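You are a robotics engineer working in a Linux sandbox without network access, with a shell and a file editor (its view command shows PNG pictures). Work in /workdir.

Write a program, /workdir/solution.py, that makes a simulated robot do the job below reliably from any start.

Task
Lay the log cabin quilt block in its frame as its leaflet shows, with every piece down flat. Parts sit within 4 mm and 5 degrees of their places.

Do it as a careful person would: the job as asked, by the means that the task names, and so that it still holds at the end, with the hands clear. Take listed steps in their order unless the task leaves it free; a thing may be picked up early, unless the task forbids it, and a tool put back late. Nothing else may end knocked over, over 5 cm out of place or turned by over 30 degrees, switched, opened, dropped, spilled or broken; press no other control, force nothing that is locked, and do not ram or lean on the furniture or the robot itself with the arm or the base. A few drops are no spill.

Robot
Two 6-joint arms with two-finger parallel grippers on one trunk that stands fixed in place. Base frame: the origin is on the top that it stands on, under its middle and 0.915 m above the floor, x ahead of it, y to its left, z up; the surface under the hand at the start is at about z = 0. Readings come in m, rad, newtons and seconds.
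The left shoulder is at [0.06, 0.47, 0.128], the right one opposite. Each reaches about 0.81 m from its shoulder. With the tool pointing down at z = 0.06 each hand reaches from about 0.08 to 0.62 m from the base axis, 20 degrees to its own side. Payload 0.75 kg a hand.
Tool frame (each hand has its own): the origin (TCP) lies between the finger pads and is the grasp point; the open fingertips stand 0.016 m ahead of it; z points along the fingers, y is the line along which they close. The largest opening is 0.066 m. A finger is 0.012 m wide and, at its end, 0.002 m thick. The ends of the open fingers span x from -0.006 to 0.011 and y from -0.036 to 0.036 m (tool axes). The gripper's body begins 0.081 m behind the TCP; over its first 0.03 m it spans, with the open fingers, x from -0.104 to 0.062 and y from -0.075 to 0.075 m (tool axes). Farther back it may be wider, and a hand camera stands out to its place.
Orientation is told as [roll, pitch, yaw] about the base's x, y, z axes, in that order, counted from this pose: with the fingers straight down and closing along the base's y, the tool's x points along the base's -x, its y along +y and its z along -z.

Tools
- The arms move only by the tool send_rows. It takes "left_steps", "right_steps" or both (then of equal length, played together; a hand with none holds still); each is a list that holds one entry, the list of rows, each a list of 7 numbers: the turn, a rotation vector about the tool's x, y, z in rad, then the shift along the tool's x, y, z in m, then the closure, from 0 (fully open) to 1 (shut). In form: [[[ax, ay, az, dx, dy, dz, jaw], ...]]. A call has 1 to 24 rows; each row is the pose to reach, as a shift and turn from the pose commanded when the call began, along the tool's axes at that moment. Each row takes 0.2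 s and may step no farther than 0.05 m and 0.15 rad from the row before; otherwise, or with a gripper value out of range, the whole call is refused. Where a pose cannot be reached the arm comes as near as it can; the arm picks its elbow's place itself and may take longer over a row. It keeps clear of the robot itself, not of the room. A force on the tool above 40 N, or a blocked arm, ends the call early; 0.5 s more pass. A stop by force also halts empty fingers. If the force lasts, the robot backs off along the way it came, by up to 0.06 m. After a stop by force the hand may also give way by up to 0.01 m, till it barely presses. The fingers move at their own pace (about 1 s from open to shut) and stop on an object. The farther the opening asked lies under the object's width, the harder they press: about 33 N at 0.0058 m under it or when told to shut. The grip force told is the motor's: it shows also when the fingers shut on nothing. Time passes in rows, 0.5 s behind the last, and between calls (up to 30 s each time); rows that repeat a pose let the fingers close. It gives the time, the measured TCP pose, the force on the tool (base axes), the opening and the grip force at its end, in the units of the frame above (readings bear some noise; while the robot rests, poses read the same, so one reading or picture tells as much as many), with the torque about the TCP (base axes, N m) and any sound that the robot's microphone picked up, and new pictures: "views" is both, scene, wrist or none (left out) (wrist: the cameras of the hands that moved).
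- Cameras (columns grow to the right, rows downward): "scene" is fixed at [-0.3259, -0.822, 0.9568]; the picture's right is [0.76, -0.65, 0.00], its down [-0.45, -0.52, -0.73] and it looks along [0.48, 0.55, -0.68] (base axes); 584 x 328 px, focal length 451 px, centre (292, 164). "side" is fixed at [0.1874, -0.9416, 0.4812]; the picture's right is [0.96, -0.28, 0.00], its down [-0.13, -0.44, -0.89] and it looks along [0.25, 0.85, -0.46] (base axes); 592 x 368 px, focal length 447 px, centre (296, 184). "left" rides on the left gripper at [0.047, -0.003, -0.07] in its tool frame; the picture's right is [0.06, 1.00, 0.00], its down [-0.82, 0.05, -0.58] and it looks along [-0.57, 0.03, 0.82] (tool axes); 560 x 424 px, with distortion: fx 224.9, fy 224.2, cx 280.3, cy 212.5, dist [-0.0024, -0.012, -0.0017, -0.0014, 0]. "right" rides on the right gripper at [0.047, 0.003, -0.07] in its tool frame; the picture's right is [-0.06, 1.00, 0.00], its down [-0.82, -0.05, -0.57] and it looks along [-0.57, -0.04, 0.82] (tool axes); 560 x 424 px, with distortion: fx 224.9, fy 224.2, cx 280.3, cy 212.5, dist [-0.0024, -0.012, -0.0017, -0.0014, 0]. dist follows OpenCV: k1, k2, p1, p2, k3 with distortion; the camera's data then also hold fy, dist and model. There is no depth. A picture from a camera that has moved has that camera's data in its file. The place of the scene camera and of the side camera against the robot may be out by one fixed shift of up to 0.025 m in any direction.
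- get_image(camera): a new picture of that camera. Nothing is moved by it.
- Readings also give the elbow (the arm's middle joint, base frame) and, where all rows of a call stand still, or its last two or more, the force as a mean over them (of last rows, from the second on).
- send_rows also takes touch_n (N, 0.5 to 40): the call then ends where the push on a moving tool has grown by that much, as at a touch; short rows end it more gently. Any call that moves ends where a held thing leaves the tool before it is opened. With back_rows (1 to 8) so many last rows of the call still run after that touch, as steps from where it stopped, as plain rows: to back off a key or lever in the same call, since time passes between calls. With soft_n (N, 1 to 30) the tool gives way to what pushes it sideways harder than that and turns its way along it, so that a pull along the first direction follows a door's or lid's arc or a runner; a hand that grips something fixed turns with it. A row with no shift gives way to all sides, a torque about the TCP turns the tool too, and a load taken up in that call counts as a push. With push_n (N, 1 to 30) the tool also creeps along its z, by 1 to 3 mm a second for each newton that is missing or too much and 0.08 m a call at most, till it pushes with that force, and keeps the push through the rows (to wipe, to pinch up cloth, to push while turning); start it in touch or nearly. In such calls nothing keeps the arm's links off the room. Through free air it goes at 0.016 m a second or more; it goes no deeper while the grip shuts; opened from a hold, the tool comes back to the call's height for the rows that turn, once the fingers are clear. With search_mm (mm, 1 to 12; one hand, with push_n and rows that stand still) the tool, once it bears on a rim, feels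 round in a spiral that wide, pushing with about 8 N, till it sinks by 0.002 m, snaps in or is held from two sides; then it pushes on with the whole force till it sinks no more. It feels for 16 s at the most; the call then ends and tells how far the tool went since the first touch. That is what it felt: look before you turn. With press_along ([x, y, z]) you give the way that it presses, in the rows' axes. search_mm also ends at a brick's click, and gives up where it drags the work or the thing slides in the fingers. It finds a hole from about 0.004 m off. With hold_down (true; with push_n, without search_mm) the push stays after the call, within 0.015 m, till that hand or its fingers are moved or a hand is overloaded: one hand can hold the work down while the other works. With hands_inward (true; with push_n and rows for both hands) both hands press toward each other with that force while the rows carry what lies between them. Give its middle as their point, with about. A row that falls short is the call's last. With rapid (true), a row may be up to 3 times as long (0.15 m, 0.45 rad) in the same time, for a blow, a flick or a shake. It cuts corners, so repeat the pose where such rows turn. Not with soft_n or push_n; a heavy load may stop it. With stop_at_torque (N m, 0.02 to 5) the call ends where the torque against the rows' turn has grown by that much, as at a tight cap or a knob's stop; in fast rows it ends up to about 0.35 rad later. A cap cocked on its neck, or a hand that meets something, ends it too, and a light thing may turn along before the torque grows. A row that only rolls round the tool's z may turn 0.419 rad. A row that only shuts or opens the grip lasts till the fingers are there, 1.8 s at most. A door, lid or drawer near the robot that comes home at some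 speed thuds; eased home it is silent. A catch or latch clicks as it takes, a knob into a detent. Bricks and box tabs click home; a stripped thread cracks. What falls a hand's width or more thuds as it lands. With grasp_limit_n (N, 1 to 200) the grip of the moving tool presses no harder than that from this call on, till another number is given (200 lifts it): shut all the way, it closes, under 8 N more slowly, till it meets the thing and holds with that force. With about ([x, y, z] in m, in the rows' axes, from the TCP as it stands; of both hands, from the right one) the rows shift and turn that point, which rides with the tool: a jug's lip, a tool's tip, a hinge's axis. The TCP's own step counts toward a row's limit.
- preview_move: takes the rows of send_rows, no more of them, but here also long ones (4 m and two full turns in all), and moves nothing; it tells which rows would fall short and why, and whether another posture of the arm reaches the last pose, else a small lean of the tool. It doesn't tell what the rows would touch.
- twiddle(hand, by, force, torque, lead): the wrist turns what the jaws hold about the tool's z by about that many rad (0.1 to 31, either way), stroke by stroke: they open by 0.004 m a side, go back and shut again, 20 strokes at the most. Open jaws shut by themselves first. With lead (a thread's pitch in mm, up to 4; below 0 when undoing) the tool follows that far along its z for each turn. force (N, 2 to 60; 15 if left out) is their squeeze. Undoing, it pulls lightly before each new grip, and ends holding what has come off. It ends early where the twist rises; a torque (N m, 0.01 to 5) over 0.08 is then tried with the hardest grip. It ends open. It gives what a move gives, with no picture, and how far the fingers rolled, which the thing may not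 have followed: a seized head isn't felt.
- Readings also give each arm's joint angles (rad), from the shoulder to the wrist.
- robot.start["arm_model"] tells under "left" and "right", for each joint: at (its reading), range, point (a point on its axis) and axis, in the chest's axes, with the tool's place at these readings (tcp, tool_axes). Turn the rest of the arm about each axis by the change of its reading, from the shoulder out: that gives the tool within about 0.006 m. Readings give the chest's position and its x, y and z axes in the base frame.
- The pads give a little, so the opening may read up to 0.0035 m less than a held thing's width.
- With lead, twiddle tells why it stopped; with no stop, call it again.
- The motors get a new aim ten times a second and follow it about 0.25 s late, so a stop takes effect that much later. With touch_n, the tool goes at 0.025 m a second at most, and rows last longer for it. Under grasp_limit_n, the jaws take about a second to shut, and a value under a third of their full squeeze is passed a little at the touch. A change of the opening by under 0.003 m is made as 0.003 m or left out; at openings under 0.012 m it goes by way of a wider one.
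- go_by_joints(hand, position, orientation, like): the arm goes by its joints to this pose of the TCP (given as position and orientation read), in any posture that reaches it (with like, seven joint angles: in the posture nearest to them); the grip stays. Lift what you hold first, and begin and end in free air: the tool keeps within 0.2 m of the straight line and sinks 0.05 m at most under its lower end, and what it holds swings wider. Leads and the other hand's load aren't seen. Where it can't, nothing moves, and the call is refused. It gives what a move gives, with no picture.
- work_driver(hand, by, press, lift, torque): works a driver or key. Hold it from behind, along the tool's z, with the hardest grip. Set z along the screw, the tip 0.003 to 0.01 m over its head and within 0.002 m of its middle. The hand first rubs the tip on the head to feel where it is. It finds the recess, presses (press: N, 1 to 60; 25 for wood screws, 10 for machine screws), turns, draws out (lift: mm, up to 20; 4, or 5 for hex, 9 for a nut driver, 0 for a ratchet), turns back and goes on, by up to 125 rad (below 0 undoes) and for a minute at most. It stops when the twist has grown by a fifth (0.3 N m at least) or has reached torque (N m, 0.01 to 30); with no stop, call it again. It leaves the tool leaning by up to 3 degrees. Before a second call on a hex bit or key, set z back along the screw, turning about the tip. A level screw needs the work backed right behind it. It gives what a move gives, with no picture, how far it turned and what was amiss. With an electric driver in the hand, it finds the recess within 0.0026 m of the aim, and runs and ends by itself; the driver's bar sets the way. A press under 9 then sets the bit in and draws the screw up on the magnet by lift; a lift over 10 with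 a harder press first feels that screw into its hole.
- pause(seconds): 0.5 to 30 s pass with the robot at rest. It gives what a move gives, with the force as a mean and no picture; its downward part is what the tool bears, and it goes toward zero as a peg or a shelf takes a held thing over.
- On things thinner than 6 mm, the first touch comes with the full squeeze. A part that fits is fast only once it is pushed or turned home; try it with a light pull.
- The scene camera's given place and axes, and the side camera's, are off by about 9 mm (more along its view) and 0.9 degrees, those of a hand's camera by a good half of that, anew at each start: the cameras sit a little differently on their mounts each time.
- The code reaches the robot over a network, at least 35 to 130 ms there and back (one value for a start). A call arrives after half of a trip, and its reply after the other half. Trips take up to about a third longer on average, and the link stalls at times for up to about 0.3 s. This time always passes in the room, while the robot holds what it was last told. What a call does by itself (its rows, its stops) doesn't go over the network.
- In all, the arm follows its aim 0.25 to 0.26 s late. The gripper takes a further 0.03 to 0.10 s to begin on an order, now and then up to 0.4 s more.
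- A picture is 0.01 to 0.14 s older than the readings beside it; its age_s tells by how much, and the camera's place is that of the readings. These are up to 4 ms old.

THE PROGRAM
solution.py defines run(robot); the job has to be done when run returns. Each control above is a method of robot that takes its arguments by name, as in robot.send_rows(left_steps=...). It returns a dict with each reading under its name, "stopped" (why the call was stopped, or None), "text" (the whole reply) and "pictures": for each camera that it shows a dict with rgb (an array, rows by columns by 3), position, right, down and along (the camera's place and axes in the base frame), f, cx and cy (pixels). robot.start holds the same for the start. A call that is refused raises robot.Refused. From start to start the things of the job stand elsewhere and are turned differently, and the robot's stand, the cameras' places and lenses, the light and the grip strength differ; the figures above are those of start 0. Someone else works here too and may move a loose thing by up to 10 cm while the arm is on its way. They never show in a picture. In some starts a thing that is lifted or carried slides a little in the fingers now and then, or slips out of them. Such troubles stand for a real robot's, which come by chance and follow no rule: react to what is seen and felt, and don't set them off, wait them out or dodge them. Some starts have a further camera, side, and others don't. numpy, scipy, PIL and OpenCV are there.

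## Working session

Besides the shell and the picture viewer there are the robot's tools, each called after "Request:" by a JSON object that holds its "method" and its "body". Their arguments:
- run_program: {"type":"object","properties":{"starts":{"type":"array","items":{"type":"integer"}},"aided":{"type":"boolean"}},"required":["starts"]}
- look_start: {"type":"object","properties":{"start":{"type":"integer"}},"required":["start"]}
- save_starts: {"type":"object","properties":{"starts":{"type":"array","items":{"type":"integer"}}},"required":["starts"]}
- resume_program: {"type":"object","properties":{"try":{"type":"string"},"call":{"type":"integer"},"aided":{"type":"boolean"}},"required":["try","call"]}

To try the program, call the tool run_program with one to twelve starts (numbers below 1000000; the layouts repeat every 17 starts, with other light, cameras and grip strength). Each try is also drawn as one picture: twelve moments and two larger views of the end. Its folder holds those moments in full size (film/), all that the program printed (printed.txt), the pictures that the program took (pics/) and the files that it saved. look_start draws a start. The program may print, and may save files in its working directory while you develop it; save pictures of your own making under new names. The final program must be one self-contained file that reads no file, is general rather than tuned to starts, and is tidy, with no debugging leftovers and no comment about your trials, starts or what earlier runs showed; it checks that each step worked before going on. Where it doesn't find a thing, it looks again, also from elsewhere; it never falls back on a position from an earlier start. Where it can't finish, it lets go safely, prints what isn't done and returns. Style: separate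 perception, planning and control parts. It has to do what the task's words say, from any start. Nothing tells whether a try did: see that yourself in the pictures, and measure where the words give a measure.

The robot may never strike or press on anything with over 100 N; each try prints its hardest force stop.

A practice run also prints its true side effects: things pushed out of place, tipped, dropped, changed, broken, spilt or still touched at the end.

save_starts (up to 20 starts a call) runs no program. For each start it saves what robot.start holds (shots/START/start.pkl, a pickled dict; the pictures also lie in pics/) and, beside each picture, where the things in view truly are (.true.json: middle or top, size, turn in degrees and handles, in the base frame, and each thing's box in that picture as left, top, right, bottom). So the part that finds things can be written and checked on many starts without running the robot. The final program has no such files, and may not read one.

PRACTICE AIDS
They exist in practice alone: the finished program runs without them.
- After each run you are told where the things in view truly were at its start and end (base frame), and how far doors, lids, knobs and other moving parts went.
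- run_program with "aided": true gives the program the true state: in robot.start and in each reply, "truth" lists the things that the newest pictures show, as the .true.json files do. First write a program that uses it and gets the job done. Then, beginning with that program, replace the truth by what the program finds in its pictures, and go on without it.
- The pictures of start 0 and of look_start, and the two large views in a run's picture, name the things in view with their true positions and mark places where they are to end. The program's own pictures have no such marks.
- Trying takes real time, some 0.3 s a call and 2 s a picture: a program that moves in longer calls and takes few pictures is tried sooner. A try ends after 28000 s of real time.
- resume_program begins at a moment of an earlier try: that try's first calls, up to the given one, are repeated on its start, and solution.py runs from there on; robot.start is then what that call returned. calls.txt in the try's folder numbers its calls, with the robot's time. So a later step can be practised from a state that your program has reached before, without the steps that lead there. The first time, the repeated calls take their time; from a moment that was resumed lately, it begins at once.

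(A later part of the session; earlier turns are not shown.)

```bash
cd /workdir && cat src/3_scene.py src/4_control.py
```

```text
class HandCamera:
    """Turns the robot's replies into pictures, once it knows how it sits on the hand."""

    def __init__(self, start, calibration):
        self.calibration, self.side = calibration, calibration.chain.side
        data = start['pictures'][self.side]
        axes = Rotation.from_matrix(np.c_[data['right'], data['down'], data['along']]).as_matrix()
        self.mount = inv(read_tool(start, self.side) @ Calibration.PADS) @ pose(data['position'], axes)
        self.white = table_white(data['rgb'])

    def picture(self, reply):
        picture = Picture(reply['pictures'][self.side], self.white, self.calibration,
                          self.calibration.chain.angles_in(reply), self.mount)
        picture.hide_fingers(reply[self.side + '_opening'])
        return picture

    def calibrate(self, replies):
        self.white = np.median([table_white(reply['pictures'][self.side]['rgb']) for reply in replies], axis=0)
        views = [(self.picture(reply), reply[self.side + '_opening']) for reply in replies]
        mount, share = calibrate_mount(views, self.mount)
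        if share > 0.7:
            self.mount = mount
        return share > 0.7


class TopView:
    """What a picture shows, laid out as seen from straight above, for matching outlines."""

    def __init__(self, picture, step):
        self.picture, self.step = picture, step
        eye, ahead = picture.camera[:3, 3], picture.camera[:3, 2]
        axis = self._axis(max(0.3, 1.1 * eye[2]))
        self.grid = eye[:2] + eye[2] * ahead[:2] + np.dstack(np.meshgrid(axis, axis, indexing='ij'))

    def _axis(self, radius):
        return np.arange(-(radius // self.step), radius // self.step + 1) * self.step

    def layer(self, image, height):
        return sample(image, self.picture.project(np.dstack([self.grid, np.full(self.grid.shape[:2], height)])))

    def matches(self, terms, radius, period, count):
        """The best (score, position, yaw) for a sum of terms (layer, stencil(x, y), weight)."""
        x, y = np.meshgrid(self._axis(radius), self._axis(radius), indexing='ij')
        yaws = np.arange(-period / 2, period / 2, 5 * DEG)
        scores = np.zeros((len(yaws),) + self.grid.shape[:2], np.float32)
        for score, cos, sin in zip(scores, np.cos(yaws), np.sin(yaws)):
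            for layer, stencil, weight in terms:
                kernel = np.float32(stencil(abs(cos * x + sin * y), abs(cos * y - sin * x)))
                score += cv2.filter2D(layer, -1, weight * kernel / kernel.sum(), borderType=cv2.BORDER_CONSTANT)
        best = scores.max(0)
        peaks = np.argwhere((best == cv2.dilate(best, np.ones((9, 9)))) & (best > 0.25))
        return [(best[row, column], self.grid[row, column], yaws[scores[:, row, column].argmax()])
                for row, column in sorted(peaks, key=lambda peak: -best[tuple(peak)])[:count]]


def frame_candidates(picture):
    """Poses at which a square of dark rim shows, the camera being a little higher or lower."""
    def band(inner, outer):
        return lambda x, y: (inner <= np.maximum(x, y)) & (np.maximum(x, y) < outer)

    view, eye, found = TopView(picture, 4 * MM), picture.camera[:3, 3], []
    for scale in (0.93, 1, 1.07):
        rim, wood = (view.layer(picture.likeness(material) * picture.clear, eye[2] - scale * (eye[2] - RIM_TOP))
                     for material in ('rim', 'wood'))
        terms = [(rim, band(OPENING, OUTSIDE), 1), (rim, band(OUTSIDE + 6 * MM, OUTSIDE + 20 * MM), -0.5),
                 (rim, band(OPENING - 20 * MM, OPENING - 6 * MM), -0.5), (wood, band(0, OPENING), 0.3)]
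        found += [(score, level((*eye[:2] + (position - eye[:2]) / scale, 0), yaw))
                  for score, position, yaw in view.matches(terms, 0.19, np.pi / 2, 1)]
    return [placement for _, placement in sorted(found, key=lambda match: -match[0])]


def piece_candidates(picture, piece, base):
    """Poses at which the piece's colour fills its outline, if it lies at the height base."""
    view = TopView(picture, 3 * MM)
    length, width, height = piece.size
    levels = (base + 0.2 * height, base + height)
    clear = np.minimum(*(view.layer(picture.clear, z) for z in levels))
    filled = np.minimum(*(view.layer(picture.likeness(piece.colour), z) for z in levels)) * clear

    def inside(x, y, margin=0.0):
        return (x < length / 2 + margin) & (y < width / 2 + margin)

    around = filled + 0.3 * (1 - clear)
    terms = [(1.5 * filled - 0.5 * clear, inside, 1),
             (around, lambda x, y: inside(x, y, 12 * MM) & (y > width / 2 + 3 * MM), -0.5),
             (around, lambda x, y: inside(x, y, 12 * MM) & (x > length / 2 + 3 * MM) & (y < width / 2), -0.5)]
    return [level((*position, base + height / 2), yaw)
            for _, position, yaw in view.matches(terms, length / 2 + 25 * MM, np.pi, 3)]


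class Scene:
    """Where the frame and the pieces are.  Each picture refines that and the arms' calibration."""

    NEARBY = 0.08       # how far a calibration's remainder holds

    def __init__(self, calibrations):
        self.frame = Frame()
        self.pieces = [Piece(entry) for entry in PATTERN]
        self.held = None
        self.belief = Belief([*calibrations, self.frame, *self.pieces])
        for calibration in calibrations:
            self.belief.loosen({calibration: np.diag(Calibration.SPREAD)})
        self._viewpoints = {}

    def bodies(self):
        return [body for body in [self.frame] + self.pieces if body.pose is not None and body is not self.held]

    def on_frame(self):
        return [body for body in self.bodies() if body.on_frame]

    def unsettle(self, body, own):
        self.belief.unsettle(body, own, self.on_frame() if body is self.frame else ())

    def put(self, piece, placement, own):
        """Notes the piece at a new pose, known within a spread."""
        self.belief.put(piece, placement, own)
        piece.on_frame = (self.frame.pose is not None and
                          abs(apply(inv(self.frame.pose), placement[:3, 3])[:2]).max() < OUTSIDE)

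    def enter(self, picture):
        """Lets the calibration's remainder fade with the way from that camera's last picture."""
        calibration = picture.calibration
        step = difference(picture.tool, self._viewpoints.get(calibration, picture.tool))
        self._viewpoints[calibration] = picture.tool
        kept = np.ones(Calibration.UNKNOWNS)
        kept[Calibration.REMAINDER] = 0.95 * np.exp(-(norm(step[:3]) + 0.1 * norm(step[3:])) / self.NEARBY)
        calibration.estimate = calibration.estimate * kept
        self.belief.fade(calibration, kept)
        self.belief.loosen({calibration: np.diag(np.sqrt(1 - kept ** 2) * Calibration.SPREAD)})
        picture.place()

    def follow_frame(self, picture, *unsettled, anew=False):
        """Aligns the frame and what rests on it, but for the unsettled pieces, with the picture.
        Tells whether they are there: anew the picture has to prove that, else only not to gainsay it."""
        group = [body for body in self.on_frame() if body not in unsettled]
        fit = Fit(self.belief, picture, self.bodies(), group).search(*group).refine()
        support = fit.support(*group)
        length, share = (500, 0.75) if anew else (120, 0.5)
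        return fit.conclude(support.length > length and support.edges > share) or (support.length < 180 and not anew)

    def follow_piece(self, picture, piece):
        """Aligns the piece with the picture, and tells whether it is about where it was."""
        placement = piece.print.locate(picture, piece.pose) if piece.print else None
        if placement is not None:
            self.put(piece, placement, piece.freedom(0.3, 0.3, 0.3, 0.3))
            return True
        fit = Fit(self.belief, picture, self.bodies(), [piece]).search(piece).refine()
        return fit.conclude(fit.support(piece).confirms(ends=1, share=0.6))

    def follow_held(self, picture, grip):
        """The held piece's pose in the tool frame, or None if it is not about where grip says."""
        piece = self.held
        piece.pose = piece.print.locate(picture, picture.tool @ grip)
        if piece.pose is None:
            alone = Belief([piece]).put(piece, picture.tool @ grip, piece.freedom(1, 0.7, 2, 2))
            fit = Fit(alone, picture, self.bodies() + [piece], [piece]).search(piece).refine()
            if not fit.support(piece).confirms(ends=1, share=0.6):
                return None
        picture.hide_piece(piece)
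        return inv(picture.tool) @ piece.pose

    def shows(self, picture, piece):
        """Whether the piece's top is in view and has its colour."""
        pixels = picture.project(apply(piece.pose, (np.mgrid[-0.4:0.4:9j, -0.3:0.3:3j, 0.5:1].reshape(3, -1).T
                                                    * piece.size)))
        bodies = self.bodies()
        mine = faces_seen(picture, bodies, pixels) == face_label(bodies.index(piece), piece.colour, 2, 1)
        pixels = pixels[mine & (sample(picture.clear, pixels) > 0.99)]
        return len(pixels) > 3 and sample(picture.likeness(piece.colour), pixels).mean() > 0.4

    def clearance(self, points, piece):
        """How far the points keep from the table and from all bodies but the piece."""
        return min([points[:, 2].min()] +
                   [(abs(apply(inv(body.pose), points) - box.centre) - box.half).max(1).min()
                    for body in self.bodies() if body is not piece for box in body.boxes])

    def find_frame(self, picture):
        """Looks for the frame all over the picture; what rests on it goes along."""
        frame = self.frame
        before = {body: body.pose for body in self.on_frame()}
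        last = before.get(frame, pose())
        for candidate in frame_candidates(picture):
            frame.pose = level(candidate[:3, 3], yaw_of(last) + wrap(yaw_of(candidate) - yaw_of(last), np.pi / 2))
            for body in before:
                body.pose = frame.pose @ inv(last) @ before[body]
            self.unsettle(frame, spread(8, 0, 0, 3))
            if self.follow_frame(picture, anew=True):
                return True
        frame.pose = None
        for body in before:
            body.pose = before[body]
        return False

    def find_piece(self, picture, piece, anyhow=False):
        """Looks for the piece all over the picture: lying flat on a tray, or else lying anyhow."""
        piece.pose = piece.print = None
        if (picture.likeness(piece.colour) * picture.clear).sum() < 80:
            return False
        others = self.bodies()
        guesses = [(TRAY_FLOOR, 0)]
        if anyhow:
            guesses += [(FLOOR, 0), (0.035, 0), (0.012, 12), (0.03, 12)]
        best, best_merit = None, 0
        for base, tilt in guesses:
            for candidate in piece_candidates(picture, piece, base):
                if candidate[0, 3] > WORK_DEPTH:
                    continue
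                alone = Belief([piece]).put(piece, candidate, piece.freedom(6, 5, 6, tilt))
                fit = Fit(alone, picture, others + [piece], [piece]).search(piece).refine()
                support = fit.support(piece)
                merit = support.edges + 0.3 * support.colour - 0.04 * bool(tilt)
                if support.confirms(ends=2, share=0.8) and merit > best_merit and not self._taken(piece, others):
                    best, best_merit = (piece.pose, tilt), merit
        piece.pose = None
        if best:
            self.put(piece, best[0], piece.freedom(5, 5, 4, best[1] / 3))
        return best is not None

    @staticmethod
    def _taken(piece, others):
        """Whether the piece's middle would lie within another piece of its colour."""
        return any((abs(apply(inv(other.pose), piece.pose[:3, 3])) < other.size / 2).all()
                   for other in others if isinstance(other, Piece) and other.colour == piece.colour)


# ======================================================================================
# Control
# ======================================================================================

class Arm:
    """Moves one hand to true poses.

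    Each soft joint only moves once its command leads it by enough to overcome weight and
    friction, so the rows carry that lead.  The last row of a move leads by the weight alone, so
    that the joints do not creep on.
    """

    WIDEST = 0.066
    FAST, SLOW, GENTLE = 28 * MM, 12 * MM, 3 * MM       # mean way per row
    TURN_PER_METRE = 3.2                                # a row's turn per way

    def __init__(self, robot, side):
        self.robot, self.side = robot, side
        self.chain = Chain(robot.start, side)
        self.calibration = Calibration(self.chain)
        self.reply = robot.start
        self.command = None                 # the pose last sent; unknown at first and after a stop
        self.closure = 0.0
        self.learnt = np.zeros((2, 6))      # additions to the leads, backward and forward
        self.sag = 0.0                      # how far under its goal the last creeping move ended

    @property
    def angles(self):
        return self.chain.angles_in(self.reply)

    @property
    def tool(self):
        return self.calibration.tool(self.angles)

    @property
    def opening(self):
        return self.reply[self.side + '_opening']

    def _command_for(self, angles, directions):
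        """The pose to send for these angles, the joints moving backward (-1), forward (1) or not."""
        reach = norm((self.chain.forward(angles)[0][:3, 3] - self.chain.shoulder)[:2])
        backward, forward = self.learnt + 1e-3 * np.array([[-3, -1.5 - 87 * reach, -13, -2.5, -4, -3],
                                                           [3, 9.5 - 29 * reach, 0.5, 2.5, 5, 3]])
        return self.chain.forward(angles + (backward + forward + directions * (forward - backward)) / 2)[0]

    def _path(self, goals, pace):
        """Poses a row apart, easing into and out of each goal."""
        path = [self.tool]
        for goal in goals:
            first = path[-1]
            step = difference(goal, first)
            rows = int(np.ceil(max(norm(step[:3]), norm(step[3:]) / self.TURN_PER_METRE) / pace)) + 1
            path += [displaced(first, step * (1 - np.cos(np.pi * row / rows)) / 2) for row in range(1, rows + 1)]
        return path[1:]

    def _follow(self, goals, pace):
        """Goes through the poses.  Gives the joints' last directions and their misses."""
        angles = [self.angles]
        for tool in self._path(goals, pace):
            angles.append(self.calibration.angles_for(tool, angles[-1]))
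        changes = np.diff(angles, axis=0)
        directions = np.sign(changes) * (abs(changes) > 1e-4)
        commands = [self._command_for(*row) for row in zip(angles, np.vstack([directions[0], directions]))]
        self._send(commands + [commands[-1], self._command_for(angles[-1], 0)])
        return directions[-1], angles[-1] - self.angles

    def _send(self, commands):
        poses = [self.command]
        for command in commands:
            first = poses[-1]
            step = difference(command, first)
            parts = int(max(norm(step[:3]) / 0.049, norm(step[3:]) / 0.147)) + 1
            poses += [displaced(first, step * (part + 1) / parts) for part in range(parts)]
        for batch in np.array_split(poses[1:], np.ceil((len(poses) - 1) / 24)):
            self._rows([[*turn_of(step), *step[:3, 3]] for step in inv(self.command) @ batch])
            self.command = batch[-1]

    def _rows(self, rows):
        rows = [[*map(float, row), self.closure] for row in rows]
        self._call(self.robot.send_rows, views='none', **{self.side + '_steps': [rows]})

    def _call(self, control, **arguments):
        try:
            self.reply = control(**arguments)
            trouble = self.reply['stopped'] or ('out of reach' if 'out of reach' in self.reply['text'] else None)
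        except self.robot.Refused as refusal:
            trouble = refusal
        if trouble:
            self.command = None
            raise Mishap(f'the {self.side} arm stopped: {trouble}')

    def move(self, *goals, pace=FAST, within=None):
        """Goes through the poses; in free air, within tells how near to settle at the last."""
        self.sag = 0.0
        directions, misses = self._follow(goals, pace)
        for _ in range(4 if within else 0):
            for row, direction in enumerate((-1, 1)):
                self.learnt[row] += 0.15 * misses * (directions == direction)
            self.learnt = np.clip(self.learnt, -6e-3, 6e-3)
            miss = difference(goals[-1], self.tool)
            if max(abs(miss[:3]).max(), 0.1 * abs(miss[3:]).max()) < within:
                break
            directions, misses = self._follow(goals[-1:], self.GENTLE)

    def creep(self, *goals):
        """Goes gently through poses at which the hand may touch things, making up for its sag."""
        goals = shift(z=self.sag) @ goals
        self._follow(goals, self.GENTLE)
        self.sag = np.clip(goals[-1, 2, 3] - self.tool[2, 3], 0, 3 * MM)

    def regain(self, height, yaws):
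        """Rises to free air and levels the hand by the joints, within a range of yaws.  After that
        the command is known."""
        if self.tool[2, 3] < height - 0.01:
            self.command = self._command_for(self.angles, 0)
            self._follow([self.chain.drawn_in(shift(z=height - self.tool[2, 3]) @ self.tool)], self.SLOW)
        reading = read_tool(self.reply, self.side)
        yaw = float(np.clip(yaw_of(reading @ FINGERS_DOWN), *yaws))
        goal = self.chain.drawn_in(level(reading[:3, 3] + (0, 0, 10 * MM), yaw) @ FINGERS_DOWN)
        self._call(self.robot.go_by_joints, hand=self.side, position=goal[:3, 3].tolist(),
                   orientation=[0.0, 0.0, yaw], like=list(self.reply[self.side + '_joint angles']))
        self.command = goal

    def set_fingers(self, opening, wait=True):
        """Sets the opening at once, or else during the next move."""
        self.closure = float(np.clip(1 - opening / self.WIDEST, 0, 1))
        if wait:
            self._rows([np.zeros(6)])

    def photograph(self):
        """The last readings together with a new picture."""
        return {**self.reply, 'pictures': self.robot.get_image(camera=self.side)['pictures']}
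```

```bash
cd /workdir && cat src/5_planning.py
```

```text
# ======================================================================================
# Planning
# ======================================================================================

CLEAR_HEIGHT = 62 * MM      # what travels stays above this, and so above every piece
FARTHEST_GRIP = 0.40        # farther ahead the hand would meet what stands behind the work
ATTEMPTS = 8                # per step


class Unfinished(Exception):
    """The job cannot be completed."""


class FrameLost(Mishap):
    """The frame has to be looked for from higher up."""


class BadGrip(Mishap):
    """The held piece has to be put down and taken anew."""


def flip_toward(aim, yaw, period):
    """The turn by whole periods that brings the yaw nearest to the aim."""
    return spin(z=period * np.round((aim - yaw) / period))


class Seat:
    """Where a piece lies once all before it are pushed outward, and the walls around it.

    Its x points to the end that goes in first, the one with the higher wall; side tells which way
    along its y the outer wall is, and is 0 for the hearth.
    """

    def __init__(self, piece, walls):
        """walls maps (axis, sign) to the distance and top of the free space's wall; it is updated."""
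        self.size = length, width, height = piece.size
        self.period = piece.period
        along = int(abs(piece.place[0, 0]) < 0.5)
        across, side = 1 - along, int(np.sign(piece.place[1 - along, 3]))
        end = max((1, -1), key=lambda sign: walls[along, sign][1])
        self.first_wall, self.last_wall = walls[along, end][1], walls[along, -end][1]
        self.outer_wall = walls[across, side or 1][1]
        self.slack = walls[along, 1][0] + walls[along, -1][0] - length
        centre = np.array([(walls[axis, 1][0] - walls[axis, -1][0]) / 2 for axis in (0, 1)])
        if side:
            centre[across] = side * (walls[across, side][0] - width / 2)
            walls[across, side] = (walls[across, side][0] - width, FLOOR + height)
        self.pose = level((*centre, 0), along * np.pi / 2 + (end < 0) * np.pi)
        self.side = side * np.sign(self.pose[across, 1])

    def at(self, along, outward, first_end, last_end):
        """A pose in the frame's axes: off the seat's middle, its ends' undersides at these heights."""
        return (self.pose @ shift(along, outward * self.side, (first_end + last_end) / 2)
                @ spin(y=np.arcsin((last_end - first_end) / self.size[0])) @ shift(z=self.size[2] / 2))

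    def lowest(self, depth):
        """How low the piece's underside can go before fingers that hold it so deep meet the wall."""
        return max(FLOOR + 1 * MM, self.outer_wall + 2.2 * MM + depth - self.size[2])

    def way_in(self, lowest):
        """The pose above the seat, and the poses that lead from there to between the walls.

        A log dips one end in, well clear of the walls, and slides up to that end's wall; that
        brings the other end clear, so it can go down level.  The hearth goes straight down.
        """
        within = max(lowest, self.last_wall - 5 * MM)
        if not self.side:
            above = self.first_wall + 3 * MM
            return self.at(0, 0, above, above), [self.at(0, 0, within, within)]
        first, last = self.first_wall - 4.5 * MM, self.last_wall + 3.5 * MM
        back, ahead, inward = self.slack / 2 - 4.5 * MM, 3 * MM - self.slack / 2, -4 * MM
        return (self.at(back, inward, first + 9.5 * MM, last + 9.5 * MM),
                [self.at(back, inward, first, last), self.at(ahead, inward, first, last),
                 self.at(ahead, inward, within, within)])

    def misfit(self, placement):
        """For a pose in the frame's axes: how far it is off along, and the worse end across and upward."""
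        placement = inv(self.pose) @ placement
        ends = apply(placement @ flip_toward(0, yaw_of(placement), self.period),
                     np.array([(1, 0, -1), (-1, 0, -1)]) * self.size / 2)
        across = -ends[:, 1] * self.side if self.side else abs(ends[:, 1])
        return np.array([abs(ends[:, 0].mean()), across.max(), ends[:, 2].max() - FLOOR])

    def holds(self, placement):
        """Whether a piece at that pose in the frame's axes is laid."""
        along, gap, up = self.misfit(placement)
        return up < 3 * MM and along < self.slack / 2 + 1 * MM and gap < (1.5 if self.side else 3) * MM


Grasp = namedtuple('Grasp', 'tool opening depth')


def finger_room(opening):
    """Points that fill the lower part of both fingers, in the tool frame."""
    up, along, out, side = np.meshgrid(np.arange(0, 41, 5) * MM, (0, 0.5, 1), (0, 0.5, 1), (1, -1))
    return np.stack([-4.75 * MM - 0.37 * up + along * (9.5 * MM + 0.57 * up),
                     side * (opening / 2 + out * (3.1 * MM + 0.43 * up)), FINGERTIP - up], -1).reshape(-1, 3)


def grasp_for(scene, piece, flip):
    """The grasp that is as deep, as near the middle and as wide open as the neighbours allow."""
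    (length, width, height), placement = piece.size, piece.pose @ flip
    drawn_back = np.clip(min(0, FARTHEST_GRIP - placement[0, 3]) * placement[0, 0], -length / 4, length / 4)
    others = [along for along in np.linspace(-0.35, 0.35, 11) * (length - 10 * MM)
              if apply(placement, (along, 0, 0))[0] < FARTHEST_GRIP]
    options = []
    for along in [drawn_back] + others:
        for depth in (min(11 * MM, 0.6 * height), 6 * MM):
            for play in (8 * MM, 5 * MM, 3 * MM):
                tool = placement @ shift(along, 0, height / 2 + FINGERTIP - depth) @ FINGERS_DOWN
                opening = min(width + 2 * play, Arm.WIDEST)
                room = scene.clearance(apply(tool, finger_room(opening)), piece)
                merit = 10 * min(room, 2.5 * MM) + depth + play - 0.2 * abs(along - drawn_back)
                options.append((merit, Grasp(tool, opening, depth)))
    return max(options, key=itemgetter(0))[1]


class Hand:
    """An arm with its camera."""

    def __init__(self, robot, side):
        self.arm = Arm(robot, side)
        self.camera = HandCamera(robot.start, self.arm.calibration)
        self.outward = 1 if side == 'left' else -1
        self.easy_yaw = -30 * DEG * self.outward
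        self.home = self.station(0.2, 0.22) if side == 'left' else self.station(0.24, 0.37)
        self.parked = False

    def station(self, ahead, aside, height=0.3):
        return self.arm.chain.drawn_in(shift(ahead, aside * self.outward, height) @ FINGERS_DOWN)

    def easiest(self, piece, placement, grip=FINGERS_DOWN):
        """The turn of the piece into itself that spares the wrist, for a pose and a grip."""
        return flip_toward(self.easy_yaw, yaw_of(placement @ inv(grip) @ FINGERS_DOWN), piece.period)

    def reaches(self, piece, placement):
        """Whether it can carry the piece to above that pose."""
        return self.arm.chain.reaches(shift(*placement[:2, 3], CLEAR_HEIGHT + piece.size[2] + 8 * MM) @ FINGERS_DOWN)


class Job:
    JOLT = spread(0.8, 0, 0, 0.4)       # how far the loose frame slides at a touch

    def __init__(self, robot):
        self.left, self.right = self.hands = Hand(robot, 'left'), Hand(robot, 'right')
        self.scene = Scene([hand.arm.calibration for hand in self.hands])
        walls = {(axis, sign): (OPENING, RIM_TOP) for axis in (0, 1) for sign in (1, -1)}
        self.seats = {piece: Seat(piece, walls) for piece in self.scene.pieces}
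        self.active = self.right    # the hand that moved last
        self.holder = None          # the hand that holds scene.held
        self.grip = None            # that piece's pose in its tool frame
        self.origin = None          # where it was taken from
        self.flip = None            # and which way round it is to be put down

    # ---- getting about ----

    def travel_height(self, hand):
        if hand is not self.holder:
            return CLEAR_HEIGHT + FINGERTIP + 10 * MM
        return CLEAR_HEIGHT + self.grip[2, 3] + abs(self.grip[2, :3]) @ self.scene.held.size / 2

    def aloft(self, hand, tool):
        return hand.arm.chain.drawn_in(shift(z=max(0, self.travel_height(hand) - tool[2, 3])) @ tool)

    def travel(self, hand, goal):
        """Goes up, over and down to the goal, the other hand having made way."""
        for other in self.hands:
            if other is not hand:
                self.park(other)
        self.active, hand.parked = hand, False
        self._fly(hand, goal)

    def _fly(self, hand, goal):
        low = [tool for tool in (hand.arm.tool, goal) if tool[2, 3] < self.travel_height(hand) - 4 * MM]
        hand.arm.move(*(self.aloft(hand, tool) for tool in low), goal)

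    def park(self, hand):
        if not hand.parked:
            self._fly(hand, hand.home)
            hand.parked = True

    # ---- looking ----

    def picture(self, hand):
        """A new picture.  If the hand holds a piece, it also tells how the piece sits."""
        picture = hand.camera.picture(hand.arm.photograph())
        self.scene.enter(picture)
        if hand is self.holder:
            self.check_hold()
            grip = self.scene.follow_held(picture, self.grip)
            if grip is None:
                raise BadGrip(f'the {self.scene.held.name} is not seen in the fingers')
            self.grip = grip
        return picture

    def see_frame(self, picture, *unsettled):
        scene = self.scene
        if not scene.follow_frame(picture, *unsettled):
            scene.unsettle(scene.frame, spread(5, 0, 0, 2))
            if not scene.follow_frame(picture, *unsettled, anew=True):
                raise FrameLost('the frame is not where it was')

    def see_piece(self, hand, piece, own):
        """Looks at a piece that may have shifted by a spread.  Gives the picture."""
        scene, picture = self.scene, self.picture(hand)
        if piece.on_frame:
            self.see_frame(picture, piece)
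        scene.unsettle(piece, own)
        if not scene.follow_piece(picture, piece):
            scene.find_piece(picture, piece, anyhow=True)
            raise Mishap(f'the {piece.name} is not where it was')
        return picture

    def find_frame(self, hand):
        for ahead, aside in ((0.19, 0.05), (0.28, 0.12), (0.19, 0.22), (0.3, 0.3)):
            self.travel(hand, hand.station(ahead, aside, 0.25))
            if self.scene.find_frame(self.picture(hand)):
                return
        raise Unfinished('the frame is not to be found')

    def calibrate(self, hand):
        for aside in (0.05, 0.2, 0.3):
            hand.arm.set_fingers(25 * MM, wait=False)
            self.travel(hand, hand.station(0.19, aside, 0.25))
            narrow = hand.arm.photograph()
            hand.arm.set_fingers(Arm.WIDEST)
            if hand.camera.calibrate([narrow, hand.arm.photograph()]):
                return
        raise Unfinished(f'the {hand.arm.side} camera does not show the fingers')

    def survey(self, hand):
        """Gets to know the hand's camera, the frame and the pieces on the hand's own tray."""
        self.calibrate(hand)
        self.find_frame(hand)
        self.park(hand)
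        self.find_missing(self.picture(hand))

    def find_missing(self, picture):
        for piece in self.scene.pieces:
            if piece.pose is None:
                self.scene.find_piece(picture, piece)

    def search(self, piece, hands):
        """Looks over the table from place after place until the piece is found."""
        for hand in hands:
            hand.arm.set_fingers(Arm.WIDEST, wait=False)
            for ahead, aside in ((0.16, 0.22), (0.29, 0.22), (0.32, 0.4), (0.19, 0.42), (0.17, 0.05), (0.28, 0.06)):
                self.travel(hand, hand.station(ahead, aside, 0.22))
                picture = self.picture(hand)
                self.find_missing(picture)
                if piece.pose is not None or self.scene.find_piece(picture, piece, anyhow=True):
                    return
        raise Unfinished(f'the {piece.name} is not to be found')

    def look_over(self, hand, piece, own):
        """Looks at the piece from where all of it shows.  Gives the way round that the hand faces it."""
        (length, _, height), flip = piece.size, hand.easiest(piece, piece.pose)
        over = level(piece.pose[:3, 3], yaw_of(piece.pose @ flip))
        view = over @ shift(-max(0, length / 2 - 25 * MM), 0, height / 2 + 66 * MM) @ FINGERS_DOWN
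        self.travel(hand, self.aloft(hand, view))
        self.see_piece(hand, piece, own)
        return flip

    # ---- taking and putting ----

    def seat_of(self, piece):
        return self.scene.frame.pose @ self.seats[piece].pose

    def hand_for(self, piece):
        able = [hand for hand in (self.right, self.left) if hand.reaches(piece, piece.pose)]
        if not able:
            raise Unfinished(f'the {piece.name} is out of reach')
        return max(able, key=lambda hand: hand.reaches(piece, self.seat_of(piece)))

    def pick(self, hand, piece):
        arm, scene, width = hand.arm, self.scene, piece.size[1]
        arm.set_fingers(width + 16 * MM, wait=False)
        flip = self.look_over(hand, piece, piece.freedom(2, 2, 0.5, 0))
        grasp = grasp_for(scene, piece, flip)
        arm.move(grasp.tool @ shift(z=-grasp.depth - 10 * MM))
        piece.print = Print(self.see_piece(hand, piece, piece.freedom(0.5, 0.5, 0, 0)), piece)
        grasp = grasp_for(scene, piece, flip)
        if abs(arm.opening - grasp.opening) > 3 * MM:
            arm.set_fingers(grasp.opening)
        arm.move(grasp.tool @ shift(z=-grasp.depth - 4 * MM), grasp.tool, pace=Arm.SLOW, within=1 * MM)
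        if piece.on_frame:
            scene.unsettle(scene.frame, self.JOLT / 2)
        self.origin = piece.pose
        self.take(hand, piece)
        arm.move(self.aloft(hand, arm.tool), pace=Arm.SLOW)
        self.check_hold()

    def take(self, hand, piece):
        """Shuts the fingers on the piece, which brings it into their middle."""
        grip = inv(hand.arm.tool) @ piece.pose
        self.holder, self.scene.held, self.grip = hand, piece, shift(y=-grip[1, 3]) @ grip
        piece.on_frame = False
        hand.arm.set_fingers(piece.size[1] - 7 * MM)
        self.check_hold()

    def holds(self):
        return -4.5 * MM < self.holder.arm.opening - self.scene.held.size[1] < 2 * MM

    def check_hold(self):
        if not self.holds():
            raise Mishap(f'the {self.scene.held.name} is not in the fingers')

    def let_go(self, base, play=6 * MM):
        """Opens the fingers, so that the piece settles on the height base."""
        arm, piece = self.holder.arm, self.scene.held
        placement = arm.tool @ self.grip
        self.scene.put(piece, level((*placement[:2, 3], base + piece.size[2] / 2), yaw_of(placement)),
                       piece.freedom(1.5, 1.5, 0.5, 0))
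        self.holder = self.scene.held = None
        arm.set_fingers(piece.size[1] + 2 * play)

    def put_back(self):
        """Returns the held piece to where it was taken from."""
        hand, tool = self.holder, shift(z=1 * MM) @ self.origin @ inv(self.grip)
        self.travel(hand, self.aloft(hand, tool))
        hand.arm.move(tool, pace=Arm.SLOW)
        self.let_go(self.origin[2, 3] - self.scene.held.size[2] / 2)

    def tool_for(self, placement):
        """The tool's pose that brings the held piece to a pose in the frame's axes."""
        return self.scene.frame.pose @ placement @ self.flip @ inv(self.grip)

    def line_up(self, hand, placement, within):
        """Brings the held piece from behind, where the frame shows best, to a pose above it."""
        self.flip = hand.easiest(self.scene.held, self.scene.frame.pose @ placement, self.grip)
        self.travel(hand, self.aloft(hand, self.tool_for(placement) @ shift(x=60 * MM)))
        for _ in range(6):
            self.see_frame(self.picture(hand))
            miss = difference(self.tool_for(placement), hand.arm.tool)
            if max(abs(miss[:3]).max(), abs(miss[3:]).max() * self.scene.held.size[0] / 2) < within:
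                return
            hand.arm.move(self.tool_for(placement), pace=Arm.SLOW, within=within * 0.6)
        raise Mishap(f'the {self.scene.held.name} does not line up')

    def lowest(self, piece):
        return self.seats[piece].lowest(piece.size[2] / 2 - apply(inv(self.grip), (0, 0, FINGERTIP))[2])

    def ease(self, hand, piece, placements):
        """Moves the held piece gently through poses in the frame's axes.  Gives its gap to the outer wall."""
        scene, seat = self.scene, self.seats[piece]
        hand.arm.creep(*map(self.tool_for, placements))
        scene.unsettle(scene.frame, self.JOLT)
        self.see_frame(self.picture(hand))
        _, gap, up = seat.misfit(inv(scene.frame.pose) @ hand.arm.tool @ self.grip)
        if FLOOR + up > placements[-1][2, 3] - piece.size[2] / 2 + 3.5 * MM:
            raise Mishap(f'the {piece.name} does not go down')
        return gap

    def insert(self, hand, piece):
        """Lowers the held piece into its seat, pushes it to the outer wall and lets go."""
        seat = self.seats[piece]
        self.line_up(hand, seat.way_in(FLOOR)[0], (2.5 if seat.side else 1.3) * MM)
        self.ease(hand, piece, seat.way_in(self.lowest(piece))[1])
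        lowest = self.lowest(piece)
        hand.arm.creep(self.tool_for(seat.at(0, -3 * MM, lowest, lowest)))
        if seat.side and lowest > FLOOR + 1.5 * MM:
            self.let_go(FLOOR, play=2 * MM)     # taken again higher up, it has no fall to make at the wall
            self.take(hand, piece)
        for push in (1.5 * MM, 2 * MM, 3 * MM):
            lowest = self.lowest(piece)
            if self.ease(hand, piece, [seat.at(0, push, lowest, lowest)]) < 0.7 * MM or not seat.side:
                break
        self.let_go(FLOOR)
        self.scene.unsettle(self.scene.frame, self.JOLT)

    def hand_on(self, hand, piece):
        """Rests the piece where both hands reach it: on the first log, or else beside the frame."""
        frame, first = self.scene.frame, self.scene.pieces[0]
        spots = [(5 * MM, FLOOR + first.size[2])] * first.laid + [(55 * MM, 0)]
        for outward, base in spots:
            rest = self.seats[first].at(0, outward, base, base) @ shift(z=(piece.size[2] - first.size[2]) / 2)
            if all(each.reaches(piece, frame.pose @ rest) for each in self.hands):
                self.line_up(hand, shift(z=20 * MM) @ rest, 3 * MM)
                hand.arm.move(self.tool_for(shift(z=5 * MM) @ rest), self.tool_for(shift(z=0.5 * MM) @ rest),
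                              pace=2 * Arm.GENTLE)
                self.let_go(base)
                self.scene.unsettle(frame, self.JOLT)
                return
        raise Unfinished(f'the {piece.name} cannot be handed on')

    def seated(self, piece):
        return piece.on_frame and self.seats[piece].holds(inv(self.scene.frame.pose) @ piece.pose)

    def check(self, hand, piece):
        """Looks whether the piece lies flat in its seat."""
        self.look_over(hand, piece, piece.freedom(0.5, 0.5, 2, 2))
        if not self.seated(piece):
            raise Mishap(f'the {piece.name} does not sit well')
        flat = level((*piece.pose[:2, 3], FLOOR + piece.size[2] / 2), yaw_of(piece.pose))
        self.scene.put(piece, flat, piece.freedom(0.5, 0.4, 0.1, 0))
        piece.laid = True

    # ---- the whole ----

    def lay(self, piece):
        """Takes the piece from wherever it is to its seat, by way of the other hand if need be."""
        for _ in range(3):
            if self.holder is None:
                if piece.pose is None:
                    self.search(piece, sorted(self.hands, key=lambda hand: hand is not self.active))
                if self.seated(piece):
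                    return self.check(self.active, piece)
                self.pick(self.hand_for(piece), piece)
            if self.holder.reaches(piece, self.seat_of(piece)):
                self.insert(self.holder, piece)
                return self.check(self.active, piece)
            self.hand_on(self.holder, piece)
        raise Mishap(f'the {piece.name} does not get to a hand that reaches its seat')

    def recover(self, mishap):
        """Gets back to a state from which a step can begin."""
        for hand in self.hands:
            if hand.arm.command is None:
                hand.arm.regain(self.travel_height(hand), hand.easy_yaw + np.array([-90, 90]) * DEG)
        if self.holder and not self.holds():
            hand, piece = self.holder, self.scene.held
            self.holder = self.scene.held = piece.pose = None
            hand.arm.set_fingers(Arm.WIDEST, wait=False)
            self._fly(hand, hand.station(hand.arm.tool[0, 3] - 0.05, hand.outward * hand.arm.tool[1, 3], 0.18))
            self.scene.find_piece(self.picture(hand), piece, anyhow=True)
        if self.holder and isinstance(mishap, BadGrip):
            self.put_back()
        if isinstance(mishap, FrameLost):
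            self.find_frame(self.active)

    def persist(self, step, *arguments):
        """Does a step, and does it again after each mishap."""
        mishap = None
        for _ in range(ATTEMPTS):
            try:
                self.recover(mishap)
                return step(*arguments)
            except Mishap as trouble:
                print(f'Mishap: {trouble}.')
                mishap = trouble
        raise Unfinished(mishap)

    def inspect(self):
        """Looks over the finished block until it has seen every piece in it."""
        hand, unseen = self.right, self.scene.pieces
        hand.arm.set_fingers(Arm.WIDEST, wait=False)
        for back, aside in ((0.06, 0), (0.02, 0.05), (0.02, -0.05)):
            self.travel(hand, hand.arm.chain.drawn_in(self.scene.frame.pose @ shift(-back, aside, 0.22) @ FINGERS_DOWN))
            picture = self.picture(hand)
            self.see_frame(picture)
            unseen = [piece for piece in unseen if not (self.scene.shows(picture, piece) and self.seated(piece))]
            if not unseen:
                return
        for piece in unseen:
            piece.laid = False
        raise Unfinished('the last look does not show every piece in its seat')

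    def work(self):
        for hand in (self.right, self.left):
            self.persist(self.survey, hand)
        for piece in self.scene.pieces:
            self.persist(self.lay, piece)
        self.persist(self.inspect)

    def leave(self):
        if self.holder:
            self.put_back()
        for hand in self.hands:
            self.park(hand)


def run(robot):
    job = Job(robot)
    try:
        job.work()
        print('The quilt block is laid.')
    except Unfinished as reason:
        missing = ', '.join(piece.name for piece in job.scene.pieces if not piece.laid)
        print(f'Not done, as {reason}.  Not laid: {missing or "nothing"}.')
    try:
        job.persist(job.leave)
    except Unfinished as reason:
        print(f'The hands are not clear, as {reason}.')
```

```bash
cd /workdir && sed -n 30,245p src/2_perception.py
```

```text
def table_white(rgb):
    """The colour of the table: the median of the bright pixels that have hardly any hue."""
    pixels = rgb.reshape(-1, 3).astype(np.float32)
    most, least = pixels.max(1), pixels.min(1)
    pale = (most - least < 0.14 * most) & (most < 253)
    pale &= least > 0.8 * np.percentile(least[pale], 90)
    return np.median(pixels[pale], axis=0)


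def finger_outlines(opening):
    outline = FINGER_OUTLINE + (0, opening / 2, 0)
    return outline, outline * (1, -1, 1)


class Picture:
    """A hand camera's picture, freed of lens distortion, with the pose that it was taken from."""

    def __init__(self, data, white, calibration, angles, mount):
        self.calibration, self.angles, self.mount = calibration, angles, mount
        self.place()
        self.focal = np.array([data['f'], data.get('fy', data['f'])])
        self.centre = np.array([data['cx'], data['cy']])
        lens = np.array([[self.focal[0], 0, self.centre[0]], [0, self.focal[1], self.centre[1]], [0, 0, 1]])
        self.extent = np.array(data['rgb'].shape[1::-1])
        maps = cv2.initUndistortRectifyMap(lens, np.asarray(data.get('dist', np.zeros(5)), float), None, lens,
                                           tuple(map(int, self.extent)), cv2.CV_32FC1)
        self.rgb = cv2.remap(data['rgb'].astype(np.float32), *maps, cv2.INTER_CUBIC,
                             borderMode=cv2.BORDER_REPLICATE)
        self.clear = np.zeros(self.rgb.shape[:2], np.float32)       # 1 where the room can be seen
        self.clear[3:-3, 3:-3] = 1
        smooth = np.maximum(cv2.GaussianBlur(self.rgb, (0, 0), 0.8), 1)
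        exposure = np.clip(table_white(data['rgb']).mean() / white.mean(), 0.85, 1.15)
        self._hsv = cv2.cvtColor(np.float32(smooth / (white * exposure)), cv2.COLOR_RGB2HSV)
        self._glare = ramp(smooth.max(2), 248, 253) * ramp(smooth.min(2), 215, 230)
        self._likeness = {}

    def place(self):
        """Brings the poses up to date with the arm's calibration."""
        self.tool = self.calibration.tool(self.angles)
        self.camera = self.tool @ self.mount

    def _hide(self, corners, margin):
        polygon = np.int32(corners.round())
        cv2.fillPoly(self.clear, [polygon], 0)
        cv2.polylines(self.clear, [polygon], True, 0, 2 * margin + 1)

    def hide_fingers(self, opening):
        for outline in finger_outlines(opening):
            corners = self.pixels(apply(inv(self.mount), outline))
            back = corners[1] + 1000 * unit(corners[0] - corners[1])
            out = corners[-2] + 1000 * unit(corners[-1] - corners[-2])
            self._hide(np.vstack([back, corners[1:-1], out]), 4)

    def hide_piece(self, piece):
        self._hide(cv2.convexHull(np.float32(self.project(piece.corners()))), 3)

    def pixels(self, in_camera):
        return in_camera[..., :2] / np.maximum(in_camera[..., 2:], 1e-3) * self.focal + self.centre

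    def project(self, points):
        return self.pixels(apply(inv(self.camera), points))

    def rays(self, pixels):
        flat = (pixels - self.centre) / self.focal
        return np.concatenate([flat, np.ones_like(flat[..., :1])], -1) @ self.camera[:3, :3].T

    def likeness(self, material):
        """Per pixel, from 0 to 1, how well its colour suits the material."""
        if material not in self._likeness:
            hue, saturation, value = cv2.split(self._hsv)
            shades = [ramp(abs(wrap(hue - middle, 360)), 1.5 * tolerance, 0.8 * tolerance)
                      * ramp(saturation, 0.7 * pale - 1e-3, 1.2 * pale) * ramp(saturation, 1.25 * strong, 0.9 * strong)
                      * ramp(value, dark - 0.07, dark + 0.05) * ramp(value, bright + 0.08, bright - 0.04)
                      for middle, tolerance, pale, strong, dark, bright in SHADES[material]]
            self._likeness[material] = np.float32(np.max(shades + [0.8 * self._glare * (material in PALE)], axis=0))
        return self._likeness[material]


def sample(image, pixels):
    """Values of the image at an array of pixels; 0 outside it."""
    if not pixels.size:
        return np.zeros(pixels.shape[:-1] + image.shape[2:], np.float32)
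    grid = np.clip(pixels, -9, 9999).astype(np.float32).reshape(len(pixels), -1, 2)
    return cv2.remap(image, grid, None, cv2.INTER_LINEAR).reshape(pixels.shape[:-1] + image.shape[2:])


def face_label(body_index, material, axis, sign):
    return (body_index * len(MATERIALS) + MATERIALS.index(material)) * 6 + 2 * axis + (sign > 0)


def faces_seen(picture, bodies, pixels):
    """The label of the modelled face that each pixel shows, -1 for none."""
    rays = picture.rays(pixels).reshape(-1, 3)
    labels, nearest = np.full(len(rays), -1), np.full(len(rays), np.inf)
    for index, body in enumerate(bodies):
        origin = apply(inv(body.pose), picture.camera[:3, 3])
        slope = 1 / ((rays @ body.pose[:3, :3]).T + 1e-12)
        for box in body.boxes:
            middle, reach = (box.centre - origin)[:, None] * slope, box.half[:, None] * abs(slope)
            entries = middle - reach
            enter = entries.max(0)
            hit = np.flatnonzero((enter < (middle + reach).min(0)) & (enter > 0) & (enter < nearest))
            axis = entries[:, hit].argmax(0)
            labels[hit] = face_label(index, box.material, axis, -slope[axis, hit])
            nearest[hit] = enter[hit]
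    return labels.reshape(pixels.shape[:-1])


def box_edges(box):
    """Per edge its middle, its half as a vector, and its two faces as (axis, sign), the top first."""
    for along, first, second in ((0, 2, 1), (1, 2, 0), (2, 0, 1)):
        for one in (1, -1):
            for other in (1, -1):
                middle = np.zeros(3)
                middle[[first, second]] = one * box.half[first], other * box.half[second]
                yield box.centre + middle, np.eye(3)[along] * box.half[along], ((first, one), (second, other))


class Edges:
    """Points on the model edges that the picture should show, and the search across them."""

    SPACING = 3 * MM

    def __init__(self, picture, bodies, measured):
        self.picture, self.bodies = picture, bodies
        rows = []
        for index, body in enumerate(bodies):
            if body in measured:
                rows += self._facing_edges(index, body, len(rows))
        table = np.vstack(rows) if rows else np.zeros((0, 15))
        in_camera = apply(inv(picture.camera), table[:, :3])
        table = table[(in_camera[:, 2] > 0.02) & (sample(picture.clear, picture.pixels(in_camera)) > 0.99)]
        pixel = picture.project(table[:, :3])
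        along = picture.project(table[:, :3] + table[:, 3:6]) - pixel
        normal = unit(along[:, ::-1] * (1, -1))
        inward = picture.project(table[:, :3] + table[:, 6:9]) - pixel
        normal *= np.where((normal * inward).sum(1) > 0, -1, 1)[:, None]
        around = faces_seen(picture, bodies, pixel[:, None] + normal[:, None] * np.c_[[-3, -0.6, 0.6, 3]])
        looks = np.where(around < 0, -1, around % (6 * len(MATERIALS)))     # faces that look alike show no edge
        materials = np.where(around < 0, -1, looks // 6)
        rounded = (materials[:, 1:3] == MATERIALS.index('rim')).all(1)      # nor do the faces of the rim
        seen = (around[:, 1] == table[:, 9]) & (looks[:, 1] != looks[:, 2]) & ~rounded
        table, around = table[seen], around[seen]
        self.point, self.pixel, self.normal = table[:, :3], pixel[seen], normal[seen]
        self.owner, self.edge, self.of_top, self.end, self.crease = table[:, 10:15].astype(int).T
        self.length = np.minimum(norm(along[seen], axis=1), 8)
        self.edge_length = np.bincount(self.edge, self.length)[self.edge]
        self.alone = (around[:, 0] == around[:, 1]) & (around[:, 2] == around[:, 3])
        self.inside, self.outside = materials[seen, 1], materials[seen, 3]
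        self.merges = (self.inside == self.outside) & (around[:, 3] // (6 * len(MATERIALS)) != self.owner)

    def _facing_edges(self, index, body, number):
        eye, rotation, rows = apply(inv(body.pose), self.picture.camera[:3, 3]), body.pose[:3, :3], []
        for box in body.boxes:
            for middle, half, faces in box_edges(box):
                facing = [face for face in faces if (eye - middle)[face[0]] * face[1] > 0]
                in_shadow = box.material == 'wood' and faces[0] == (2, -1)
                if not facing or in_shadow or norm(half) < 4 * MM:
                    continue
                face = facing[0]
                other = faces[1] if face == faces[0] else faces[0]
                count = max(3, int(2 * norm(half) / self.SPACING))
                points = middle + np.outer((np.arange(count) + 1) * 2 / (count + 1) - 1, half)
                facts = np.r_[rotation @ half * 2 / (count + 1), -other[1] * MM * rotation[:, other[0]],
                              face_label(index, box.material, *face), index, number + len(rows),
                              faces[0] == (2, 1), faces[1][1] * (faces[1][0] == 0), len(facing) == 2]
                rows.append(np.c_[apply(body.pose, points), np.tile(facts, (count, 1))])
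        return rows

    def _across(self, image, reach):
        steps = np.arange(-reach, reach + 0.01, PROFILE_STEP)
        line = self.pixel[:, None] + self.normal[:, None] * steps[:, None]
        along = self.normal[:, None, ::-1] * (1, -1)
        return np.mean([sample(image, line + along * offset) for offset in (-1.5, 0, 1.5)], axis=0)

    def _slopes(self, reach):
        """The change of colour over two pixels at each step across the edges."""
        colours = self._across(self.picture.rgb, reach + 1)
        clear = self._across(self.picture.clear, reach + 1) > 0.99
        return (colours[:, 4:] - colours[:, :-4]) * (clear[:, 4:] & clear[:, :-4])[..., None]

    def evidence(self, reach):
        """How well each step across each edge suits that edge, by contrast and by colour."""
        slopes = self._slopes(reach)
        strength = norm(slopes, axis=2)
        score = 0.5 * strength / (strength + 20)
        darkening = -slopes.mean(2)
        score += 0.4 * (self.crease & self.of_top)[:, None] * darkening / (abs(darkening) + 15)
        boundary = self.inside != self.outside
        for material in np.unique(np.r_[self.inside, self.outside]):
            if material >= 0:
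                likeness = self._across(self.picture.likeness(MATERIALS[material]), reach + 2)
                fall = likeness[:, :-8] - likeness[:, 8:]
                sense = 0.6 * (self.inside == material) - 0.3 * (self.outside == material)
                score += (boundary * sense)[:, None] * fall
        clear = self._across(self.picture.clear, reach) > 0.99
        return np.where(clear, score, 0.15)

    def offsets(self, reach):
        """Where, in pixels, the picture's edge lies across each point, and how strong it is."""
        strength = norm(self._slopes(reach + 1), axis=2)
        steps = np.arange(-reach, reach + 0.01, PROFILE_STEP)
        inner = strength[:, 2:-2]
        peaks = (inner >= strength[:, 1:-3]) & (inner >= strength[:, 3:-1])
        best = (peaks * inner / (1 + (steps / reach) ** 2)).argmax(1)
        rows = np.arange(len(best))
        before, peak, after = (strength[rows, best + 2 + step] for step in (-2, 0, 2))
        fraction = np.clip((after - before) / (2 * np.maximum(2 * peak - before - after, 1e-3)), -0.5, 0.5)
        return steps[best] + fraction, peak * peaks[rows, best]

    def jacobian(self, measured):
        """Pixels across each edge per shift and turn of the tool, then of each measured body."""
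        camera = self.picture.camera
        seen = apply(inv(camera), self.point)
```

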